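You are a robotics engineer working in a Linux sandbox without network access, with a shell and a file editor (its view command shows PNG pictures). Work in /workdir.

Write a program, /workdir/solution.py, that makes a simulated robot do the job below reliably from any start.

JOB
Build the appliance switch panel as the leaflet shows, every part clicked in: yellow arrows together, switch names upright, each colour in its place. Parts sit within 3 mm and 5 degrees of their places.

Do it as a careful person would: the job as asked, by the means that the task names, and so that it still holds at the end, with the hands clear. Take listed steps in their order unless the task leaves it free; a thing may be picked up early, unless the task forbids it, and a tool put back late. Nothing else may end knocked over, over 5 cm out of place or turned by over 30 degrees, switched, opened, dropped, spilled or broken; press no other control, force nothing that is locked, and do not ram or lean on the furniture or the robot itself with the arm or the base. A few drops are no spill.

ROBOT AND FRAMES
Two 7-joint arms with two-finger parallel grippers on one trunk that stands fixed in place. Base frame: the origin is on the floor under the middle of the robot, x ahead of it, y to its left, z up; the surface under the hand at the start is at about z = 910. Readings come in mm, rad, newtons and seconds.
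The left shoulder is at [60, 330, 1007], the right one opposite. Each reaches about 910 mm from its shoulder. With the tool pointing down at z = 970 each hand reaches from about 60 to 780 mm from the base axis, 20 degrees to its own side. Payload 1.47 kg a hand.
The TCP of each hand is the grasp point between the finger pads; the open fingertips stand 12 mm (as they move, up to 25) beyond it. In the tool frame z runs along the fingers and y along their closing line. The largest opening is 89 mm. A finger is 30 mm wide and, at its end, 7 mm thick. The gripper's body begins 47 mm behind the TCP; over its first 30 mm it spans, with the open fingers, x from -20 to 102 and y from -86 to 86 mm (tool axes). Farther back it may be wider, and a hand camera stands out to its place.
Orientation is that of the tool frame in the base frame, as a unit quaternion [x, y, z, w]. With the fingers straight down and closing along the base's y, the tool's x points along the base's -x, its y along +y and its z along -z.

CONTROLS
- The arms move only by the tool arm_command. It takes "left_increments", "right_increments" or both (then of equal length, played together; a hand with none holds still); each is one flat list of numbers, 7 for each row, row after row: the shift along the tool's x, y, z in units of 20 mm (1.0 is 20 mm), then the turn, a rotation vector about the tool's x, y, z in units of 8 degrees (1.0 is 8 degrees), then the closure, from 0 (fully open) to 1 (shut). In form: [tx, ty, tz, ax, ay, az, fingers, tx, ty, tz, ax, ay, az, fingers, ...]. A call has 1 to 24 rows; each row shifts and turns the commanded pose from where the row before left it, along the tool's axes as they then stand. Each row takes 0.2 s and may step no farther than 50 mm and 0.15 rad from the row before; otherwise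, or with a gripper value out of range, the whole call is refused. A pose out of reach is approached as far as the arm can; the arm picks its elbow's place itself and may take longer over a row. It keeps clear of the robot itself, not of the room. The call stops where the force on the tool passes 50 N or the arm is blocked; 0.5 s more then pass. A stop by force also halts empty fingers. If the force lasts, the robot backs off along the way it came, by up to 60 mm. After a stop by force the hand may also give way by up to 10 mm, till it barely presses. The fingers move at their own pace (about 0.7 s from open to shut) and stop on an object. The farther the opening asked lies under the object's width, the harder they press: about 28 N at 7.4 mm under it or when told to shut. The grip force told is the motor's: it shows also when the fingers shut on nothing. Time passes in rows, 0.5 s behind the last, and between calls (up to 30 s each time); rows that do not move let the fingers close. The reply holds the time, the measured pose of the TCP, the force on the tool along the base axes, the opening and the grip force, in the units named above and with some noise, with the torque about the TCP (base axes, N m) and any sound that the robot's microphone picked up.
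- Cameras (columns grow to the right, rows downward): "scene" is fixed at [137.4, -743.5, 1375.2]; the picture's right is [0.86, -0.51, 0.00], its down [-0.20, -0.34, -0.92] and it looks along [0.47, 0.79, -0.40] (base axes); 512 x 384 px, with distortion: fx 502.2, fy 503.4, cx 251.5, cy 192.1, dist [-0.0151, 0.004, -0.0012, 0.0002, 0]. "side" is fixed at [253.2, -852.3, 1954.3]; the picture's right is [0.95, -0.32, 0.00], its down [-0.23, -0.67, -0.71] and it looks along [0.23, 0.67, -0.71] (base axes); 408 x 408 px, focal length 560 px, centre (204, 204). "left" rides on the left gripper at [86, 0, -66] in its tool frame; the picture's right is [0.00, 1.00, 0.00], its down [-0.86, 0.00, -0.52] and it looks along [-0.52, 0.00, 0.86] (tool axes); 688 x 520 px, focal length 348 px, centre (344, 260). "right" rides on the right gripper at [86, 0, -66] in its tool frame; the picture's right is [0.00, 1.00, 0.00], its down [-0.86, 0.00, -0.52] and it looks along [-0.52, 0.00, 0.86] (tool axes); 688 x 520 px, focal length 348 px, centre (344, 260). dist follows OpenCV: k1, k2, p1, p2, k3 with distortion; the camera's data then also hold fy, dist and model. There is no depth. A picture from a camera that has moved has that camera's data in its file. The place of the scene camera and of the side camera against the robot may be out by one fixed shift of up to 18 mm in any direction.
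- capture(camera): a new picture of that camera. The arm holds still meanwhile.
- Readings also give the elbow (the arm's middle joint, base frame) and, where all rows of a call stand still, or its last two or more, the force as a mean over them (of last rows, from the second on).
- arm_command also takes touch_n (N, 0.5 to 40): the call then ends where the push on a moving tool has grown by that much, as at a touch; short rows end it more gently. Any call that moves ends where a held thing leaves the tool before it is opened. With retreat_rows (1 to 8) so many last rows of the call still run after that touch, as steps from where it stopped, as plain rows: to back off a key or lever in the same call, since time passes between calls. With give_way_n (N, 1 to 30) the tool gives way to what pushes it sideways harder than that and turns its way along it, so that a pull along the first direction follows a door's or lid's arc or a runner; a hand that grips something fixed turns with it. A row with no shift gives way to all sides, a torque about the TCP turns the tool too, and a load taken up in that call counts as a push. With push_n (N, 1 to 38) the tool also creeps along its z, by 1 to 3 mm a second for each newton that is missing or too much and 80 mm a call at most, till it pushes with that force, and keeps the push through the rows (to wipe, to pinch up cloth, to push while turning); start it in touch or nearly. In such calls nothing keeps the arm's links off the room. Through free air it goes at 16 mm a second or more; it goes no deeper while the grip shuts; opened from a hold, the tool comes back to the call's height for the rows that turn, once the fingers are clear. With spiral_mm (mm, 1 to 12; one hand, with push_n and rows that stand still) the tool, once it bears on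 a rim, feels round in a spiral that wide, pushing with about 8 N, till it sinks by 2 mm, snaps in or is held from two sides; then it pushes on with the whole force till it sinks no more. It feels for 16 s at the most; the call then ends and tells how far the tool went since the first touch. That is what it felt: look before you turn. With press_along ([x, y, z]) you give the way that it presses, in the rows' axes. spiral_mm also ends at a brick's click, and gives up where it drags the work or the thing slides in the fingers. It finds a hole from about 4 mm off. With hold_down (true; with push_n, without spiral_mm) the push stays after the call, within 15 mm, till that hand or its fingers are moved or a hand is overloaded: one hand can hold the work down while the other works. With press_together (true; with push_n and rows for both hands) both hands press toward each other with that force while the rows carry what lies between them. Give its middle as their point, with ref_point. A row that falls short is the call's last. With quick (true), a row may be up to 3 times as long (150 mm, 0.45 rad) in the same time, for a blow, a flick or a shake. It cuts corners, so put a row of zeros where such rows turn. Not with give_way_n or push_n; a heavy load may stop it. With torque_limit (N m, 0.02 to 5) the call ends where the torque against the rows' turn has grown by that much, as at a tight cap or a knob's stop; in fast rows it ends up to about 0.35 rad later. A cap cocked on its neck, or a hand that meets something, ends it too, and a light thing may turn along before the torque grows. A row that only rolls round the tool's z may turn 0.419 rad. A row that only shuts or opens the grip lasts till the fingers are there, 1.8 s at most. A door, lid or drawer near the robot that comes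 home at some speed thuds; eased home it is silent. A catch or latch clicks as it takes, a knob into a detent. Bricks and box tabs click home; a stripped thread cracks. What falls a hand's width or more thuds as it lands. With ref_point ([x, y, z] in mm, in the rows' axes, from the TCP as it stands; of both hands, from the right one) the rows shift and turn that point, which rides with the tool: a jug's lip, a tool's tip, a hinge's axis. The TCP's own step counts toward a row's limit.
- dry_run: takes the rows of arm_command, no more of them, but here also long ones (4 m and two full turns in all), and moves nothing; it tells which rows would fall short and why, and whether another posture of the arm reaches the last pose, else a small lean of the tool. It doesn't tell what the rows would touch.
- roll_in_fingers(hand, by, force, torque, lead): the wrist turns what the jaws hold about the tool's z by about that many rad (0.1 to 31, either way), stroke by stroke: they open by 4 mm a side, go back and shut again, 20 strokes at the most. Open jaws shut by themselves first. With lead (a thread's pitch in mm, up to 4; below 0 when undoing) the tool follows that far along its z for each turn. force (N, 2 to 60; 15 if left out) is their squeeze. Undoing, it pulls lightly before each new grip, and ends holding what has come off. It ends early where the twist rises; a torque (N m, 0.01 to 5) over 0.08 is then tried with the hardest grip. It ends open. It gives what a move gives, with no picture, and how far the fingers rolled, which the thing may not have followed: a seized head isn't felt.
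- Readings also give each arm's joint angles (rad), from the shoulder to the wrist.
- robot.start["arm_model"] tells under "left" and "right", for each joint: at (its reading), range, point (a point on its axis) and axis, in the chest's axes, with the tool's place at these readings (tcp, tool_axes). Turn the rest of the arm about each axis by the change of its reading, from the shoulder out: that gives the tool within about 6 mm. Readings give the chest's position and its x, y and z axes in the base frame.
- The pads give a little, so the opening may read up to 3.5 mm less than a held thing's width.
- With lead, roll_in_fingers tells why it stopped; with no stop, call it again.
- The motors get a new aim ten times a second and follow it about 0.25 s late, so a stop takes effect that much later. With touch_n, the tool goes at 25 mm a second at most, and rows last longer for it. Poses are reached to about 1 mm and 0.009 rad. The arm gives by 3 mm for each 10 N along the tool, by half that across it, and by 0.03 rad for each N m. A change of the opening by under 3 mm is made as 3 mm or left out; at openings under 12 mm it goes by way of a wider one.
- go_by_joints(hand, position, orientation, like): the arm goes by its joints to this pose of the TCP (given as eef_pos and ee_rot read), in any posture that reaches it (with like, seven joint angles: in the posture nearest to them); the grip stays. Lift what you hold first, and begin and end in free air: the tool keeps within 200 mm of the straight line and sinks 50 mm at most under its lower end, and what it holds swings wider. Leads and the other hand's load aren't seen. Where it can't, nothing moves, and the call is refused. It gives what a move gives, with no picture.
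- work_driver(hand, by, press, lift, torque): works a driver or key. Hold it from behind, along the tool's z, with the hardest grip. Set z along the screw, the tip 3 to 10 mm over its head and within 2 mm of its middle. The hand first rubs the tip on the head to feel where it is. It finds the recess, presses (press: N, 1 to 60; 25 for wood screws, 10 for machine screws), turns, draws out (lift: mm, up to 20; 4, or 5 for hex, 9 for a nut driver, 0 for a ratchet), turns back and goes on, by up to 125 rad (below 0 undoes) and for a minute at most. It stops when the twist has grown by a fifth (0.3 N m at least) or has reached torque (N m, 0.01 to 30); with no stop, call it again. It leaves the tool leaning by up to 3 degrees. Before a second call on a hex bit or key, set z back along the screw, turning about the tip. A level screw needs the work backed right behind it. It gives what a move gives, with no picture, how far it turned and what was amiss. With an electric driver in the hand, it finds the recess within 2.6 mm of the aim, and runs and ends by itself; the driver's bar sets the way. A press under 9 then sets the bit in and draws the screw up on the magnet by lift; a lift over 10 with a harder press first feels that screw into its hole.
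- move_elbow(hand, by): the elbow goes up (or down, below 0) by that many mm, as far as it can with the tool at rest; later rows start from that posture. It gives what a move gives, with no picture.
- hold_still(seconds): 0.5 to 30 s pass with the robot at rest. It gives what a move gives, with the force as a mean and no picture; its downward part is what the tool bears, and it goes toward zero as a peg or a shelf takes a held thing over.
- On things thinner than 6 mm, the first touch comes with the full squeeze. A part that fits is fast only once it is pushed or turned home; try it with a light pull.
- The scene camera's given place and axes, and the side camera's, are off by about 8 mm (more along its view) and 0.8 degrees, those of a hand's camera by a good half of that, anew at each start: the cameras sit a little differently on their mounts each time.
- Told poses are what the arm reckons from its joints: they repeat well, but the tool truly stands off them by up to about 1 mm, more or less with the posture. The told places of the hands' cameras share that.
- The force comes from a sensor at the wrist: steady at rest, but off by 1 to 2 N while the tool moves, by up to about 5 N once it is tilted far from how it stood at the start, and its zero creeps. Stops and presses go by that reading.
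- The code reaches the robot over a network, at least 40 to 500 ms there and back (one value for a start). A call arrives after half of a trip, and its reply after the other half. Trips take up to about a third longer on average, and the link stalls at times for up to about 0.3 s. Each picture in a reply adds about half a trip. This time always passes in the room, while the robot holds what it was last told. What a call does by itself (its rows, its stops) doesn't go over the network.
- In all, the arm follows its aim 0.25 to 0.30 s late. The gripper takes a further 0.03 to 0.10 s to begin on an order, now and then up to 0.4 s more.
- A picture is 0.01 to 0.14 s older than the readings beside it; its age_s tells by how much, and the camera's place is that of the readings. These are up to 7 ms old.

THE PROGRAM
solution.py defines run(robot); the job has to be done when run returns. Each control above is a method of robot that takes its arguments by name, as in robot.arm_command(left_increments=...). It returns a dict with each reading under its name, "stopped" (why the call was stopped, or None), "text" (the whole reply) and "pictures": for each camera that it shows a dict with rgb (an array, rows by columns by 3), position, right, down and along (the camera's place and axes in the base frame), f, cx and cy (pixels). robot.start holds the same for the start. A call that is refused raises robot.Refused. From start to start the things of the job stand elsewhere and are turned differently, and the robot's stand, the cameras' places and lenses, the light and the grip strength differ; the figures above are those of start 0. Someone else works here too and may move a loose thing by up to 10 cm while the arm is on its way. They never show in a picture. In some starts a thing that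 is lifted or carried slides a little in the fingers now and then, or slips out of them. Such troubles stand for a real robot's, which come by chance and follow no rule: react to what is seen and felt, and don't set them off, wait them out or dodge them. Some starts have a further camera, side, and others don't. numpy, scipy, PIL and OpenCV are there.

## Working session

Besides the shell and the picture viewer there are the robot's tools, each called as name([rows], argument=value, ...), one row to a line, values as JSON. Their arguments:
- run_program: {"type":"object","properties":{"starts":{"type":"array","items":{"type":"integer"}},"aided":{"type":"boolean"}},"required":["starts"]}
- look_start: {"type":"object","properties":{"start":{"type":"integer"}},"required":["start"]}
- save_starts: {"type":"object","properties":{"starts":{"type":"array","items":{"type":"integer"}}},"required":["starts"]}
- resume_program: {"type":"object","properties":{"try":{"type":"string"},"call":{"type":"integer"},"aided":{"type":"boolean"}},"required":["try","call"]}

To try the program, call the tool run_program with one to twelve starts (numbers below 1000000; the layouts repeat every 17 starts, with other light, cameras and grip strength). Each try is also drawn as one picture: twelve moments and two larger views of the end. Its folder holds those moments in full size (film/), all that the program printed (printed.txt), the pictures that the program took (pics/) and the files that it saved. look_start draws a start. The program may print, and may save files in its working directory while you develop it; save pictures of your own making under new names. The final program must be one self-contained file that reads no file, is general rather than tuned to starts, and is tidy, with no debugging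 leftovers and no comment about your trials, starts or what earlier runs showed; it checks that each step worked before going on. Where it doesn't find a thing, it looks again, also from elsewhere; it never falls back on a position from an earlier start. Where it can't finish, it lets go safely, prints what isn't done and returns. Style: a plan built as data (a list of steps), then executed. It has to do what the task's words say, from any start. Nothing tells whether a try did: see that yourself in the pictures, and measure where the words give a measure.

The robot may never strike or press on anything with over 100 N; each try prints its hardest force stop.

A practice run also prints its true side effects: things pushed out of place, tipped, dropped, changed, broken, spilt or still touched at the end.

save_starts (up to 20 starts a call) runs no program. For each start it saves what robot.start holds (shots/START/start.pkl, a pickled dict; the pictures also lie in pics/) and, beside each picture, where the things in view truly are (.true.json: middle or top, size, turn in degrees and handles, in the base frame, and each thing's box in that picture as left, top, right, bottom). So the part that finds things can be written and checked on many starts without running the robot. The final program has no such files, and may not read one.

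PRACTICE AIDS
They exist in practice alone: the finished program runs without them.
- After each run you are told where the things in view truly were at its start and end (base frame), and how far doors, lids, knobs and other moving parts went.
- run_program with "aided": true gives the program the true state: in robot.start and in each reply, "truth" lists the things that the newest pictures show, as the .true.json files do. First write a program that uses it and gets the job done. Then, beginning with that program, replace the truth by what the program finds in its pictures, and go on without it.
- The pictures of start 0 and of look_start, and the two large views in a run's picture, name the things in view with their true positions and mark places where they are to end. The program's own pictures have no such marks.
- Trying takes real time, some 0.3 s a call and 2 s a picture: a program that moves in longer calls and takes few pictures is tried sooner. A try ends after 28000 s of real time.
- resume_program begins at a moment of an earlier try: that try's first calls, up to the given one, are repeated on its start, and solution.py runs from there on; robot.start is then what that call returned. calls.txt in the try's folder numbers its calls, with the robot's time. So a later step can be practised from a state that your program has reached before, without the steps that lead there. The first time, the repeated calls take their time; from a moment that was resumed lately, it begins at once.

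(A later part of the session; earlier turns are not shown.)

```bash
cd /workdir; sed -n 420,806p src/p4.py
```

```text
    def move_away(self, part):
        """A move that brings a part to some other place: onto its side if it can be gripped squarely, else as it is."""
        places, costs = self.free_places()
        costs = costs + RANDOM.uniform(0, 1, len(costs))
        found = self.table_moves(part, part.pose, LYING, SIDE_GRIPS[part.shape], places, costs)
        for grips in () if found else rough_grips(part):
            found += self.table_moves(part, part.pose, pose(part.pose[None, :3, :3]), [grips], places, costs)
        return min(found, key=lambda move: move.cost, default=None)


# -------------------------------------------------------------------------------------- the job

@dataclass(eq=False)
class Step:
    """One part that is to be clicked in."""
    name: str
    shape: Shape
    seat: tuple   # where the part's front ends up, from the middle of the box's rim
    aim: float = 0   # how far along x beside its seat the part enters, clear of the wall or its neighbour
    snug: bool = False   # whether it is then slid back until it touches them
    straddle: float = 0   # how far apart the fingertips stand on it, clear of its rocker or its slot

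    @property
    def yaws(self):
        """The ways round that the part may go in."""
        return [0] if self.shape is FRAME or "switch" in self.name else [0, 180]


PLAN = [
    Step("grid frame", FRAME, (0, 0, 0)),
    Step("red switch", MODULE, (-25, 33, 11), aim=1, snug=True, straddle=32),
    Step("blue switch", MODULE, (0, 33, 11), aim=1, snug=True, straddle=32),
    Step("black switch", MODULE, (25, 33, 11), aim=0.4, straddle=32),
    Step("fuse module", MODULE, (-25, -33, 11), aim=1, snug=True, straddle=23),
    Step("fuse module", MODULE, (0, -33, 11), aim=1, snug=True, straddle=23),
    Step("fuse module", MODULE, (25, -33, 11), aim=0.4, straddle=23),
    Step("face plate", PLATE, (0, 0, 10)),
    Step("brown fuse carrier", CARRIER, (-25, -33, 22)),
    Step("black fuse carrier", CARRIER, (0, -33, 22)),
    Step("red fuse carrier", CARRIER, (25, -33, 22)),
]


@dataclass
class Fit:
    """Heights above its seat that a part passes on its way in."""
    clear: float   # it is clear of its neighbours
    entry: float   # it is held by its opening
    catch: float   # it lies on its catch


FITS = {FRAME: Fit(5, 3.3, 2), MODULE: Fit(37, 20, 2), PLATE: Fit(15, 9, 2), CARRIER: Fit(14, 8, 5.8)}
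HOVER = 20
STANDS = np.array([0, -65])   # the y of the plate's bar, and of its border beside the fuses
RUB = np.diff([(i / 8 * np.cos(0.75 * i), i / 8 * np.sin(0.75 * i), 0) for i in range(25)], axis=0)   # a small spiral
SLACK = 3.5   # how far the arm gives before a part under the fingertips begins to slide
MOST_SETBACKS, MOST_ROUNDS = 10, 24


def best_pair(found, onward, samples=40, enough=12):
    """Out of a sample of the moves, the one that is easiest together with a move onward from its target."""
    pairs = ((move.cost + then.cost, move)
             for move in found[::len(found) // samples + 1] for then in onward(move.target)[:1])
    return min(islice(pairs, enough), key=lambda pair: pair[0], default=(0, None))[1]


class Builder:
    """Carries out the plan."""

    def __init__(self, robot):
        self.rig, self.undone = Rig(robot), list(PLAN)
        self.scene = Scene(self.rig, self.undone)
        self.origin = None   # the part in the hand, where it was picked up, and with which grips

    def work(self):
        """Takes the steps of the plan in their order, and looks again after each setback."""
        for setbacks in range(MOST_SETBACKS + 1):
            try:
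                self.let_go()
                self.scene.survey(again=setbacks > 0)
                while self.undone:
                    self.install(self.undone[0])
            except Setback as setback:
                print(f"Setback: {setback}.")
            if not self.undone:
                break
        try:
            self.let_go()
            self.rig.travel(self.rig.arm.rest, self.scene.things())
        except Setback as setback:
            print(f"The hand did not get to its rest: {setback}.")

    def install(self, step):
        """Gets one part into its seat. A plate that lies just beside it is by turns slid in and gripped anew."""
        rig, scene, sliding = self.rig, self.scene, False
        for _ in range(MOST_ROUNDS):
            if step.shape is FRAME:
                scene.inspect_box()
            part = self.likeliest(step)
            if len(part.views) < 2:
                scene.inspect(part)
                continue
            miss = (scene.seat(step) - part.pose)[:3, 3] * (1, 1, 0)
            rig.clicked, sliding = False, step.shape is PLATE and length(miss) < 8 and not sliding
            try:
                if sliding or self.bring(part, step):
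                    self.press(part, step, miss * sliding)
            finally:
                if rig.clicked:
                    self.done(part, step)
            if rig.clicked:
                return
        raise Setback(f"the {step.name} does not go in")

    def bring(self, part, step):
        """Makes the next move for a part, to its seat or by way of the table; tells whether it is at its seat."""
        part, move, homing = self.next_move(part, step)
        if not self.pick(part, move):
            self.rig.clicked |= length(part.pose[:3, 3] - self.scene.seat(step)[:3, 3]) < 3
            return True
        if homing:
            self.insert(part, step, move)
        else:
            self.set_down(part, move.target)
        return homing

    def done(self, part, step):
        self.scene.loose.remove(part)
        self.scene.panel.shape = joined(self.scene.panel.shape, part.shape, np.array(step.seat))
        self.undone.remove(step)
        print(f"The {step.name} is clicked in.")

    def likeliest(self, step):
        """The loose part that is most likely to be the one that a step needs.

        The carriers are told apart by comparing them, so that any that is unread comes first.
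        """
        candidates = [part for part in self.scene.loose
                      if part.shape is step.shape and (part.name == step.name or not part.sure)]
        if not candidates:
            raise Setback(f"the {step.name} is not to be seen")
        return max(candidates, key=lambda part: (
            part.shape is CARRIER and not (part.sure or len(part.views) > 1), self.scene.on_panel(part),
            part.name == step.name, not part.name, round(part.pose[2, 2]), -part.middle[0]))

    def next_move(self, part, step):
        """The best move for a part: home, else toward a place where it stands upright, else just somewhere
        else; failing that, a move that gets a neighbour out of its way.

        Gives the part to be moved, the move and whether it goes home.
        """
        scene, grips = self.scene, HOME_GRIPS[part.shape]
        found = [move for way in turn(Z, step.yaws) if part.sure and part.pose[2, 2] > 0.8
                 for move in moves(part.pose, (scene.seat(step) @ way)[None], replace(grips, poses=way @ grips.poses),
                                   scene.things(part), FITS[part.shape].clear + HOVER)]
        if found:
            return part, min(found, key=lambda move: move.cost), True
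        move = part.shape in SIDE_GRIPS and (self.righting_move(part, step) or scene.move_away(part))
        if move:
            return part, move, False
        others = [other for other in scene.loose if other is not part and other.shape in SIDE_GRIPS
                  and gaps(other.pose[None], other.shape.blocks, [part], 60).min() < 60]
        for other in sorted(others, key=lambda other: length(other.middle - part.middle)):
            scene.inspect(other)
            move = scene.move_away(other)
            if move:
                return other, move, False
        raise Setback(f"no grip on the {step.name} is free")

    def righting_move(self, part, step):
        """A move that stands a part where it can go home from, or lays it down so that the next move can."""
        scene, sorts = self.scene, SIDE_GRIPS[part.shape]
        places, costs = scene.free_places(part)
        totals = costs + self.homing_costs(part, step, places @ resting(part.shape, STANDING))
        good = np.isfinite(totals)

        def stand(at, sorts=sorts[:2]):
            return scene.table_moves(part, at, STANDING, sorts, places[good], totals[good]) if good.any() else []

        for move in stand(part.pose, sorts):
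            return move
        for grips in sorts:
            move = best_pair(scene.table_moves(part, part.pose, LYING, [grips], places, costs), stand)
            if move:
                return move
        return None

    def homing_costs(self, part, step, stands):
        """What it would cost to take a part home from each of these poses: infinite where neither arm can."""
        grips, things = HOME_GRIPS[part.shape], self.scene.things(part)
        picks, homes = chain(stands, turn(Z, step.yaws), grips.poses), self.scene.seat(step) @ grips.poses
        tight, sizes = crowding(picks, grips.gripper, things), (len(stands), -1, len(homes))
        return np.min([(tight + effort(arm, picks, PICK_LIFT, things)).reshape(sizes) + grips.costs
                       + effort(arm, homes, FITS[part.shape].clear + HOVER, things) for arm in ARMS], (0, 2, 3))

    def pick(self, part, move):
        """Grips a part and lifts it. Gives False if it turns out to be fast in the panel."""
        rig, scene, grips = self.rig, self.scene, move.grips
        rig.use(move.arm, scene.things())
        rig.fingers(grips.opening)
        rig.travel(shift(z=PICK_LIFT) @ part.pose @ move.grip, scene.things())
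        view, cover = rig.look(), scene.cover(part)
        turns = (0.3, 0.3, 1) if part.shape in SIDE_GRIPS else (0.2, 0.2, 0.5)
        align([part], [view], [stiffness((1.2, 1.2, 0.3), turns)], (6, 4, 3, 2), cover)
        if agreement(part, [view], cover, 2.5) < 0.45:
            raise Setback(f"the {part.name or 'part'} is no longer there")
        tool, part.views = part.pose @ move.grip, []
        rig.settle(shift(z=PICK_LIFT - 10) @ tool, 1, 2)
        if not rig.feel(tool, 6, 1.5):
            raise Setback("the fingers met something")
        rig.settle(tool, 0.8, 2)
        rig.fingers(0)
        if not (grips.width - 5 if grips.square else 9) < rig.read("opening") < grips.width + 5:
            rig.fingers(grips.opening)
            raise Setback("the fingers did not close on the part")
        rig.load, self.origin = Thing(part.shape, inverse(rig.tool) @ part.pose), (part, part.pose, grips)
        if scene.on_panel(part) and not rig.feel(shift(z=8) @ tool, 6, 3):
            rig.line(tool)
            rig.fingers(grips.opening)
            rig.rise(PICK_LIFT)
            return False
        rig.load.pose = inverse(move.grip)
        rig.rise(PICK_LIFT)
        return True

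    def check_hold(self, view):
        """Finds in a picture how far the part has slid down or swung in the fingers."""
        load, tool = self.rig.load, self.rig.tool
        held, pads = self.rig.held, shift(z=fingertip(view.opening) - 5)
        down = unit(-tool[2, :3] * (1, 0, 1))
        swings = np.arange(-30, 31, 5) * (1 if load.shape in SIDE_GRIPS else 0.5)
        guesses = chain(tool @ pads, pose(place=np.outer(np.arange(-3, 13, 1.5), down)), turn(Y, swings),
                        inverse(pads) @ load.pose)
        axes = tool[:3, :3] @ np.array([np.cross(Y, down), Y, down]).T
        refit(held, guesses, view, stiffness((0.25, 0.4, 0.7), (0.5, 1.5, 0.5), axes))
        load.pose = inverse(tool) @ held.pose

    def feel_hold(self, seat):
        """Stands the carrier in the hand on the plate's bar or border, to feel how far it has slid down."""
        rig, panel = self.rig, self.scene.panel
        stands, down = panel.pose @ shift(0, STANDS - seat[1, 3], 13) @ seat, -panel.pose[:3, 2]
        tools = shift(z=14) @ stands @ inverse(rig.load.pose)
        best = rig.easiest(tools, np.array([0, 0.1]))
        rig.line(tools[best], 15)
        rig.push(5, down, 16)
        slide = dot(stands[best, :3, 3] - rig.held.pose[:3, 3], down)
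        rig.load.pose = inverse(rig.tool) @ pose(place=slide * down) @ rig.held.pose
        rig.rise(7)
        if not -6 < slide < 14:
            raise Setback("the carrier does not stand in the fingers as it should")

    def set_down(self, part, target):
        """Sets the part in the hand down at a pose, lets go and takes a picture of it."""
        rig, things, grips = self.rig, self.scene.things(part), self.origin[2]
        planned = target @ inverse(rig.load.pose)
        rig.travel(shift(z=PICK_LIFT) @ planned, things)
        if grips.square:
            self.check_hold(rig.look())
        tool = target @ inverse(rig.load.pose)
        if np.isinf(crowding(tool[None], grips.gripper, things, 0) + effort(rig.arm, tool[None], 0, things))[0]:
            lowest = [carry(at, part.shape.corners)[:, 2].min() for at in (target, planned @ rig.load.pose)]
            tool = shift(z=lowest[0] - lowest[1]) @ planned
        rig.line(shift(z=12) @ tool, 15)
        rig.feel(shift(z=-8) @ tool, 2.5, 11)
        part.pose, part.sure = rig.held.pose, part.sure and grips.square
        rig.fingers(grips.opening)
        rig.rise(PICK_LIFT)
        part.views = [rig.look()]

    def insert(self, part, step, move):
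        """Sets the part in the hand into its seat, pushes it home and lets go."""
        rig, panel, load = self.rig, self.scene.panel, self.rig.load
        seat, down, panel.views = inverse(panel.pose) @ move.target, -panel.pose[:3, 2], []
        rig.travel(shift(z=FITS[step.shape].clear + HOVER) @ move.target @ move.grip, self.scene.things(part))
        try:
            if self.lower(step, seat) and not rig.clicked:
                if step.snug:
                    rig.line(pose(place=-4.5 * panel.pose[:3, 0]) @ rig.tool, 0.4, touch_n=4)
                rig.push_home(down)
            rig.ease(down)
            rig.fingers(move.grips.width + 7)
        except Slip:
            height = (inverse(move.target) @ rig.tool @ load.pose)[2, 3]
            if step.shape in SIDE_GRIPS and height > FITS[step.shape].entry:
                raise
            print(f"The {step.name} left the fingers over its seat.")
        part.pose = rig.tool @ load.pose
        rig.rise(30)

    def lower(self, step, seat):
        """Lowers the part in the hand into its opening; tells whether it is deep enough to be pushed home.

        The plate only goes down until it touches, since the fingers that hold it stand on the modules.
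        """
        rig, panel, fit = self.rig, self.scene.panel, FITS[step.shape]

        def tool_at(above):
            return panel.pose @ shift(step.aim, 0, above) @ seat @ inverse(rig.load.pose)

        def height():
            return 0 if rig.clicked else (inverse(panel.pose @ seat) @ rig.held.pose)[2, 3]

        for reach in (4, 6, 8):
            self.take_aim(seat)
            along, down = panel.pose[:3, 0], -panel.pose[:3, 2]
            rig.easiest(tool_at(fit.clear + 4)[None])
            rig.settle(tool_at(fit.clear + 4), 0.5, 4)
            rig.push(5, down, min(fit.clear // 2 + 8, 24))
            if step.shape is PLATE:
                return False
            if height() < -5:
                raise Setback(f"the {step.name} finds nothing to rest on")
            before = np.inf
            while fit.entry < height() < before - 1.5:
                before = height()
                rig.push(10, down, 2, spiral_mm=reach)
            for side in (1.5, -3) if step.shape is MODULE else ():
                if height() > fit.catch + 3:
                    rig.push(5, down, 10, side * along / 10)
            if height() < fit.entry:
                return height() < fit.catch + 3
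            rig.ease(down)
            rig.line(tool_at(fit.clear + HOVER), 10)
        raise Setback(f"the {step.name} does not find its opening")

    def take_aim(self, seat):
        """Checks how the part sits in the fingers, and where the panel is, unless the frame hides it."""
        rig, view = self.rig, self.rig.look()
        if rig.load.shape is not CARRIER:
            self.check_hold(view)
        if rig.load.shape is not FRAME:
            self.scene.track_panel(view, rig.held)
        if rig.load.shape is CARRIER:
            self.feel_hold(seat)

    def press(self, part, step, miss):
        """Presses a part that has not clicked yet with the fingertips.

        If it is caught, they slide it as far as it was seen to miss its seat, and then rub it in.
        """
        rig, seat, fit = self.rig, self.scene.seat(step), FITS[step.shape]
        if rig.clicked:
            return
        touches, down, part.views = top_grips(step.straddle, (0,), 0), -seat[:3, 2], []
        tools = pose(place=-miss) @ seat @ touches.poses
        tool = tools[np.argmin(touches.costs + effort(rig.arm, tools, 45, [TABLE_TOP]) + 0.1 * rig.turning(tools))]

        def height():
            return dot(tool[:3, 3] - rig.tool[:3, 3], down)

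        def caught():
            return height() > fit.catch + 1.2 and not rig.clicked

        rig.fingers(touches.opening)
        rig.travel(shift(z=45) @ tool, self.scene.things())
        if rig.feel(pose(place=-16 * down) @ tool, 5, 2):
            rig.settle(pose(place=-16 * down) @ tool, 0.7, 2)
            rig.push(6, down, 14)
            if caught() and miss.any():
                rig.push(5, down, 24, np.outer(np.arange(24) < 12, (miss + SLACK * unit(miss)) / 12))
            for way in (RUB, -1.8 * RUB):
                if caught():
                    rig.push(5, down, len(way), way)
                    rig.push(6, down, 8, -way.sum(0) / 8)
            if height() > -3:
                part.pose = seat @ shift(z=max(height(), 0))
            if -3 < height() < fit.catch + 2 and not rig.clicked:
                rig.push_home(down)
            rig.ease(down)
        rig.rise(35)

    def let_go(self):
        """Puts back what the hand holds, and lifts the hand clear."""
        rig = self.rig
        if rig.tool[2, 3] < TABLE + 190:
            rig.rise(40)
        if rig.load:
            self.set_down(*self.origin[:2])


def run(robot):
    builder = Builder(robot)
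    builder.work()
    if builder.undone:
        print("Not done: " + ", ".join(step.name for step in builder.undone) + ".")
    else:
        print("The panel is built.")
```

```bash
cd /workdir; cat src/p1.py; cat t11.py t40.py
```

```text
"""Builds the appliance switch panel of the leaflet.

The hand cameras survey the table, and models of the things are fitted to the pictures. Each part
is then picked up, stood upright on a free place first if it lies on its side, set into its seat and
pressed until it is heard to click. Lengths are in mm, and a pose is a 4 x 4 matrix.
"""
from dataclasses import dataclass, field, replace
from functools import cached_property, lru_cache
from heapq import heappop, heappush
from itertools import islice, permutations, product

import cv2
import numpy as np
from scipy.spatial.transform import Rotation

# ---------------------------------------------------------------------------------------- poses

X, Y, Z = np.eye(3)
TABLE = 910.0


def pose(axes=np.eye(3), place=np.zeros(3)):
    axes, place = np.asarray(axes, float), np.asarray(place, float)
    result = np.zeros(np.broadcast_shapes(axes.shape[:-2], place.shape[:-1]) + (4, 4))
    result[..., :3, :3], result[..., :3, 3], result[..., 3, 3] = axes, place, 1
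    return result


def shift(x=0, y=0, z=0):
    return pose(place=np.stack(np.broadcast_arrays(x, y, z), -1))


def rotation(vector):
    vector = np.asarray(vector, float)
    return Rotation.from_rotvec(vector.reshape(-1, 3)).as_matrix().reshape(vector.shape + (3,))


def turn(axis, degrees):
    return pose(rotation(np.radians(degrees)[..., None] * axis))


def inverse(at):
    back = np.swapaxes(at[..., :3, :3], -1, -2)
    return pose(back, -(back @ at[..., :3, 3:])[..., 0])


def nudged(at, step):
    """The pose moved by step[:3] and turned about its own origin by step[3:], in base axes."""
    return pose(rotation(step[..., 3:]) @ at[..., :3, :3], at[..., :3, 3] + step[..., :3])


def difference(new, old):
    """The step that nudges the old pose into the new one."""
    spin = Rotation.from_matrix(new[:3, :3] @ old[:3, :3].T).as_rotvec()
    return np.concatenate([new[:3, 3] - old[:3, 3], spin])


def carry(at, points):
    return points @ np.swapaxes(at[..., :3, :3], -1, -2) + at[..., None, :3, 3]


def chain(*sets):
    """Every product of one pose out of each set."""
    result = np.eye(4)[None]
    for poses in sets:
        result = (result[:, None] @ np.reshape(poses, (1, -1, 4, 4))).reshape(-1, 4, 4)
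    return result


def grid(*ranges):
    return np.stack(np.meshgrid(*ranges, indexing="ij"), -1).reshape(-1, len(ranges)).astype(float)


def length(vector):
    return np.linalg.norm(vector, axis=-1)


def unit(vector):
    return vector / np.maximum(length(vector), 1e-9)[..., None]


def dot(a, b):
    return (a * b).sum(-1)


# --------------------------------------------------------------------------------------- shapes

def block(*spans):
    """Lower and upper corner of a box; a span is (from, to), or a half width about zero."""
    return np.array([sorted(span) if np.ndim(span) else (-span, span) for span in spans], float).T


def corners(blocks):
    return np.array([list(product(*one.T)) for one in blocks])


def ring(x, y, z):
    """The four edges of a level rectangle."""
    (x0, y0), (x1, y1) = block(x, y)
    points = [(x0, y0, z), (x1, y0, z), (x1, y1, z), (x0, y1, z)]
    return [(points[i - 1], points[i]) for i in range(4)]


def posts(x, y, top, bottom):
    return [((a * x, b * y, top), (a * x, b * y, bottom)) for a in (-1, 1) for b in (-1, 1)]


def blocked(starts, ends, blocks, inset=0.2):
    """Whether each straight line passes through any of the blocks."""
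    way = (ends - starts)[..., None, :]
    way = np.where(np.abs(way) < 1e-9, 1e-9, way)
    near = (blocks[:, 0] + inset - starts[..., None, :]) / way
    far = (blocks[:, 1] - inset - starts[..., None, :]) / way
    enter, leave = np.minimum(near, far).max(-1), np.maximum(near, far).min(-1)
    return ((enter < leave) & (leave > 0) & (enter < 1)).any(-1)


def sphere_points(count):
    height, around = np.linspace(-1, 1, 2 * count + 1)[1::2], np.arange(count) * 2.39996
    return np.c_[np.sqrt(1 - height ** 2)[:, None] * np.c_[np.cos(around), np.sin(around)], height]


SIGHT_LINES = sphere_points(300)


class Shape:
    """Solid blocks, the edges that show in a picture, and spots on the faces that are not wood.

    The origin is the middle of the front face, z points out of it and y toward the yellow arrow.
    The tone is 1 for a light thing and -1 for a dark one; the arrows are spots that are yellow.
    """

    def __init__(self, blocks, edges=(), spacing=1, spots=(), contrasts=(), tone=0, arrows=()):
        self.blocks, self.tone, self.arrows = np.array(blocks), tone, np.reshape(arrows, (-1, 3))
        self.corners = corners(self.blocks).reshape(-1, 3)
        self.middle = (self.corners.min(0) + self.corners.max(0)) / 2
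        points, tangents = [], []
        for start, end in np.array(edges, float):
            count = max(1, round(length(end - start) / spacing))
            points += list(start + (end - start) * (np.arange(count)[:, None] + 0.6) / (count + 0.2))
            tangents += [unit(end - start)] * count
        self.points, self.tangents = np.reshape(points, (-1, 3)), np.reshape(tangents, (-1, 3))
        self.spots = np.reshape(spots, (-1, 3)).astype(float)
        self.contrasts = np.reshape(contrasts, (-1, 2, 3)).astype(float)   # a light and a dark spot

    @cached_property
    def seen_from(self):
        """For each line of sight, which edge points, spots and contrasts face the camera."""
        def seen(points):
            return np.array([~blocked(points, points + 500 * line, self.blocks) for line in SIGHT_LINES])
        return seen(self.points), seen(self.spots), seen(self.contrasts[:, 0]) & seen(self.contrasts[:, 1])


def joined(shape, part, place):
    """A shape with a part added to it."""
    both = Shape(np.concatenate([shape.blocks, part.blocks + place]), spots=shape.spots)
    both.points, both.tangents = np.r_[shape.points, part.points + place], np.r_[shape.tangents, part.tangents]
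    return both


def side_spots(x, y, z):
    """Two spots on each side face of a block, at one height."""
    return ([(a * x, b * y / 2, z) for a in (-1, 1) for b in (-1, 1)]
            + [(a * x / 2, b * y, z) for a in (-1, 1) for b in (-1, 1)])


def plug_shape(head, body, foot, depths, marks=(), contrasts=()):
    """A head on a narrower body that tapers to a foot: a module or a fuse carrier."""
    neck, taper, end = np.negative(depths)
    edges = (ring(*head, 0) + ring(*head, neck) + posts(*head, 0, neck) + posts(*body, neck, taper)
             + ring(*body, taper) + ring(*foot, end) + list(marks))
    blocks = [block(*head, (neck, 0)), block(*body, (taper, neck)), block(*foot, (end, taper))]
    spots = side_spots(*head, neck / 2) + side_spots(*body, neck - 3) + side_spots(*body, taper + 2)
    spots += [(a * foot[0] / 2, b * foot[1] / 2, z) for a in (-1, 1) for b in (-1, 1) for z in (0, end)]
    return Shape(blocks, edges, depths[-1] / 7, spots, contrasts)


def grille_shape(half, window_x, window_y, thickness, **marks):
    """A square sheet with two windows and a bar between them: the frame or the plate."""
    (near, far), z = window_y, (-thickness, 0)
    blocks, edges = [block(window_x, near, z)], ring(half, half, 0)
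    for side in (-1, 1):
        blocks += [block(window_x, (side * far, side * half), z), block((side * window_x, side * half), half, z)]
        edges += ring(window_x, (side * near, side * far), 0)
    spots = [(x, y, 0) for x, y in grid((-55, -20, 20, 55), (-60, 0, 60))] + list(grid((-55, 55), (-30, 30), (0,)))
    return Shape(blocks, edges, 11, spots, **marks)


def box_shape():
    walls = [block((s * 70, s * 73), 73, (-45, 0)) for s in (-1, 1)]
    walls += [block(70, (s * 70, s * 73), (-45, 0)) for s in (-1, 1)]
    edges = ring(73, 73, 0) + ring(70, 70, 0) + ring(73, 73, -45) + posts(73, 73, 0, -45) + ring(100, 95, -45)
    return Shape(walls + [block(100, 95, (-85, -45))], edges, 16, grid((-64, 0, 64), (-64, 0, 64), (-5,)),
                 tone=1, arrows=np.r_[grid((-3, 3), (54, 57), (-42,)), grid((-3, 3), (80, 84), (-44.5,))])


def leaflet_shape():
    """The sheet, in its own plane, with its origin at the middle of its lower edge."""
    edges = ring(210, (0, 297), 0) + [((x, 6, 0), (x, 262, 0)) for x in (-102, 0, 102)]
    return Shape([block(210, (0, 297), (-90, 0))], edges, 25, grid(np.arange(-190, 191, 38), (6, 125), (0,)))


def board_shape():
    """The parts board with its three nests, and the rails for the frame and the plate."""
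    nests = [block((-350, -320), (y - 22, y + 22), (0, 13)) for y in (40, -20, -80)]
    rails = [block((x - 6, x + 6), (-101, 21), (0, 14)) for x in (-264, -156, 161, 269)]
    return Shape([block(360, 135, (-9, 0))] + nests + rails, ring(360, 135, 0), 40)


BOX = box_shape()
BOARD = board_shape()
LEAFLET = leaflet_shape()
FRAME = grille_shape(69, 38, (16.3, 49.7), 5, tone=-1, arrows=grid((-3, 3), (56, 59), (0,)))
PLATE = grille_shape(73, 38.7, (12.7, 53.3), 10, tone=1)
MODULE = plug_shape((12.2, 19), (12.1, 16.1), (10.4, 14.4), (10.8, 35.4, 37), contrasts=[
    *zip(side_spots(12.2, 19, -5), side_spots(12.1, 16.1, -17)),
    *zip(side_spots(10.2, 16.6, 0)[::2], side_spots(12.1, 16.1, -24)[::2]),
    *zip(side_spots(10.2, 16.6, 0)[1:4:2], side_spots(2, 4, 0)[1:4:2])])
CARRIER = plug_shape((6.2, 12.7), (5, 11), (3.5, 9.8), (10.5, 21.4, 24.8),
                     marks=[((x, -6, z), (x, 6, z)) for x in (-5.3, 5.3) for z in (-17.4, -19.2)],
                     contrasts=[((x, y, -18.3), (x, y, -14)) for x in (-5.3, 5.3) for y in (-3, -1, 1, 3)]
                     + [((x, y, 0), (x, 10.5 * np.sign(y), 0)) for x in (-1.5, 1.5) for y in (-3, 3)])


def fingertip(opening):
    """How far the fingertips stand beyond the tool's centre point."""
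    return np.sqrt(55 ** 2 - (opening / 2 - 9) ** 2) - 30.04


def finger_blocks(opening):
    inner, tip = opening / 2, fingertip(opening)
    sizes = ((15, 7, 0, 11), (15, 12.5, 11, 42), (16, 27, 36, 62))
    return np.array([block(x, (side * inner, side * (inner + thick)), (tip - back, tip - front))
                     for x, thick, front, back in sizes for side in (-1, 1)])


@dataclass(eq=False)
class Thing:
    """A shape at a pose, and what has been seen of it."""
    shape: Shape
    pose: np.ndarray
    name: str = ""
    sure: bool = False   # whether the name was read from close by
    redness: float = None   # of a fuse carrier
    views: list = field(default_factory=list)   # the close pictures of it since it last moved

    @property
    def middle(self):
        return carry(self.pose, self.shape.middle[None])[0]


import time,sys,pickle
exec(''.join(open(f'src/p{i}.py').read() for i in(1,2,3,4)))
np.set_printoptions(precision=1,suppress=True,linewidth=200)
class Fake:
    class Refused(Exception): pass
    def __init__(s,n):
        s.start=dict(pickle.load(open(f'shots/{n}/start.pkl','rb'))); s.n=0
    def go_by_joints(s,hand,position,like,orientation):
        s.n+=1; return {'text':'','stopped':None,hand+'_eef_pos':position,hand+'_ee_rot':orientation,hand+'_joint angles':like}
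def put(rig,T):
    a,c=rig.arm.postures(T[None]); assert np.isfinite(c[0]); h=rig.arm.name
    rig.readings={**rig.readings,**rig.robot.go_by_joints(h,T[:3,3],a[0],Rotation.from_matrix(T[:3,:3]).as_quat())}
def fingers(rig,o): rig.readings={**rig.readings,rig.arm.name+'_opening':o}
class FV:
    def __init__(s,T): s.pose=T@LENS
Rig.fingers=fingers; Rig.look=lambda r:FV(r.tool)
def load(s):
    b=Builder(Fake(s)); sc=b.scene; rig=b.rig
    sc.interpret=lambda *a:0
    globals()['learn_wood']=lambda *a:0
    sc.survey(False)
    th,sc.spots=pickle.load(open(f'v/scene{s}.pkl','rb')); th=[Thing([FRAME,PLATE,MODULE,CARRIER,BOX,BOARD,LEAFLET][i],p,n) for i,p,n in th]
    if s==1:
        t=[t for t in th if t.name=='brown fuse carrier'][0]; t.pose=shift(619,281,943.8)@turn(Z,169)
    sc.panel,sc.fixtures,sc.loose=th[0],th[1:3],th[3:]; sc.spots=level_spots(th[1])
    return b,sc,rig
def sim(s):
    t0=time.time(); b,sc,rig=load(s); out=[]
    def insp(p):
        while len(p.views)<2: sc.look_at(p,p.middle,165 if p.shape in SIDE_GRIPS else 230)
        p.sure=True; p.name=p.name or [s.name for s in b.undone if s.shape is p.shape and sum(q.name==s.name for q in sc.loose)<sum(t.name==s.name for t in b.undone)][0]
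    sc.inspect=insp
    for i in range(2): sc.look_at(sc.panel,sc.panel.pose[:3,3],210)
    for step in PLAN:
        o=step.name[:3]+step.name.split()[1][0]+':'
        for k in range(6):
          try:
            part=b.likeliest(step)
            while len(part.views)<2: insp(part); part=b.likeliest(step)
            p,m,h=b.next_move(part,step)
            tl=lambda T:'%.0f'%(np.degrees(np.arccos(min(1,-T[2,2])))*np.sign(T[2,0]+1e-6))
            sort=[g is m.grips for g in SIDE_GRIPS.get(p.shape,[])]
            o+=' %s%s%s%s(%s>%s c%.1f)'%('' if p is part else 'NEIGH',m.arm.name[0],'H' if h else 'U' if m.target[2,2]>.9 else 'L',sort.index(True) or '' if any(sort) else 'ROUGH' if not h else '',tl(p.pose@m.grip),tl(m.target@m.grip),m.cost)+('' if h else '@%d,%d'%tuple(m.target[:2,3])) if not h or m.cost>1.3 else ''
            rig.use(m.arm,sc.things()); rig.fingers(m.grips.opening); rig.travel(shift(z=45)@p.pose@m.grip,sc.things())
            rig.fingers(m.grips.width); rig.load=Thing(p.shape,inverse(m.grip))
            rig.travel(shift(z=FITS[p.shape].clear+HOVER if h else 45)@m.target@m.grip,sc.things(p)); rig.load=None
            if h:
                b.undone.remove(step); sc.loose.remove(p); sc.panel.shape=joined(sc.panel.shape,p.shape,np.array(step.seat)); break
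            p.pose=m.target if m.grips.square else shift(*m.target[:2,3],carry(m.target,p.shape.corners)[:,2].min())@resting(p.shape,(turn(Z,heading(m.target@m.grip))@turn(Y,90))[None])[0]; p.views=[rig.look()]
          except Setback as e:
            o+=' !!!'+str(e); rig.load=None; put(rig,rig.arm.rest)
            if k>1: break
        out.append(o)
    print(s,'t%.0f'%(time.time()-t0),rig.robot.n,' | '.join(out),flush=True)
if __name__=='__main__':
    for s in map(int,sys.argv[1:]): sim(s)
from fl import *
SH=[FRAME,PLATE,MODULE,CARRIER,BOX,BOARD,LEAFLET]
th,spots,cams=pickle.load(open('/tmp/scene_035_start112_527.pkl','rb')); th=[Thing(SH[i],p,n) for i,p,n in th]
R=Final('035_start112')
for c,x in zip(R.cams.values(),cams): c.mount,c.wood_tint,c.wood_light=x
b=Builder.__new__(Builder); b.scene=sc=Scene(None,list(PLAN[1:])); sc.panel,sc.fixtures,sc.loose,sc.spots=th[0],th[1:3],th[3:],spots; sc.panel.shape=panel_shape(1)
part=min([p for p in sc.loose if p.shape is MODULE],key=lambda p:length(p.middle[:2]-[507,418]))
for pair in ((629,635),(653,659),(672,676),(695,699),(716,722),(738,742)):
    part.views=[R.view(pair[0],45 if pair[0]!=629 else 89),R.view(pair[1])]
    c=part.views[1].pose; P=c[:3,3]+165*(c@turn(X,6))[:3,2]; f=find_small(MODULE,part.views,near(P,12),sc.cover(part))[0]; part.pose=f.pose
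    sc.inspect(part); print(pair,part.middle,'z',part.pose[:3,2].round(2).tolist(),'y',part.pose[:3,1].round(2).tolist(),'low %.1f'%carry(part.pose,MODULE.corners)[:,2].min(),'agr %.2f'%agreement(part,part.views))
    sorts=SIDE_GRIPS[MODULE]
    print('   lying',[len(sc.table_moves(part,part.pose,LYING,[g])) for g in sorts])
    f=sc.table_moves(part,part.pose,LYING,sorts)
    print('   onward',[len(sc.table_moves(part,m.target,STANDING,sorts[:1])) for m in f[::len(f)//12+1]])
    p,m,h=b.next_move(part,PLAN[1]); print('   ->',m.grips.square,m.target[:3,3],m.target[:3,2],m.cost)
```

```bash
cd /workdir; export OMP_NUM_THREADS=1 OPENBLAS_NUM_THREADS=1; timeout 560 python3 fz.py r 68 260 > fz2.txt 2>&1; wc -l fz2.txt; grep '!!!' fz2.txt; cut -d' ' -f1 fz2.txt | sort | uniq -c; tail -3 fz2.txt
```

```text
192 fz2.txt
     39 n1
     72 n2
     79 n3
      2 n4
n2 t1 257 L2 brown fuse carrier layout@655,380: lU(64>-15 c3.7)@556,141 rH(-12>-12 c0.9)
n3 t4 258 L3 fuse module down@470,-272: rE1(52>-38 c0.9)@499,258 lU1(-39>45 c0.8)@480,255 lH(0>1 c0.0)
n2 t0 259 L4 blue switch flat@276,254: lU(-38>52 c1.8)@473,593 lH(0>-0 c0.0)
```

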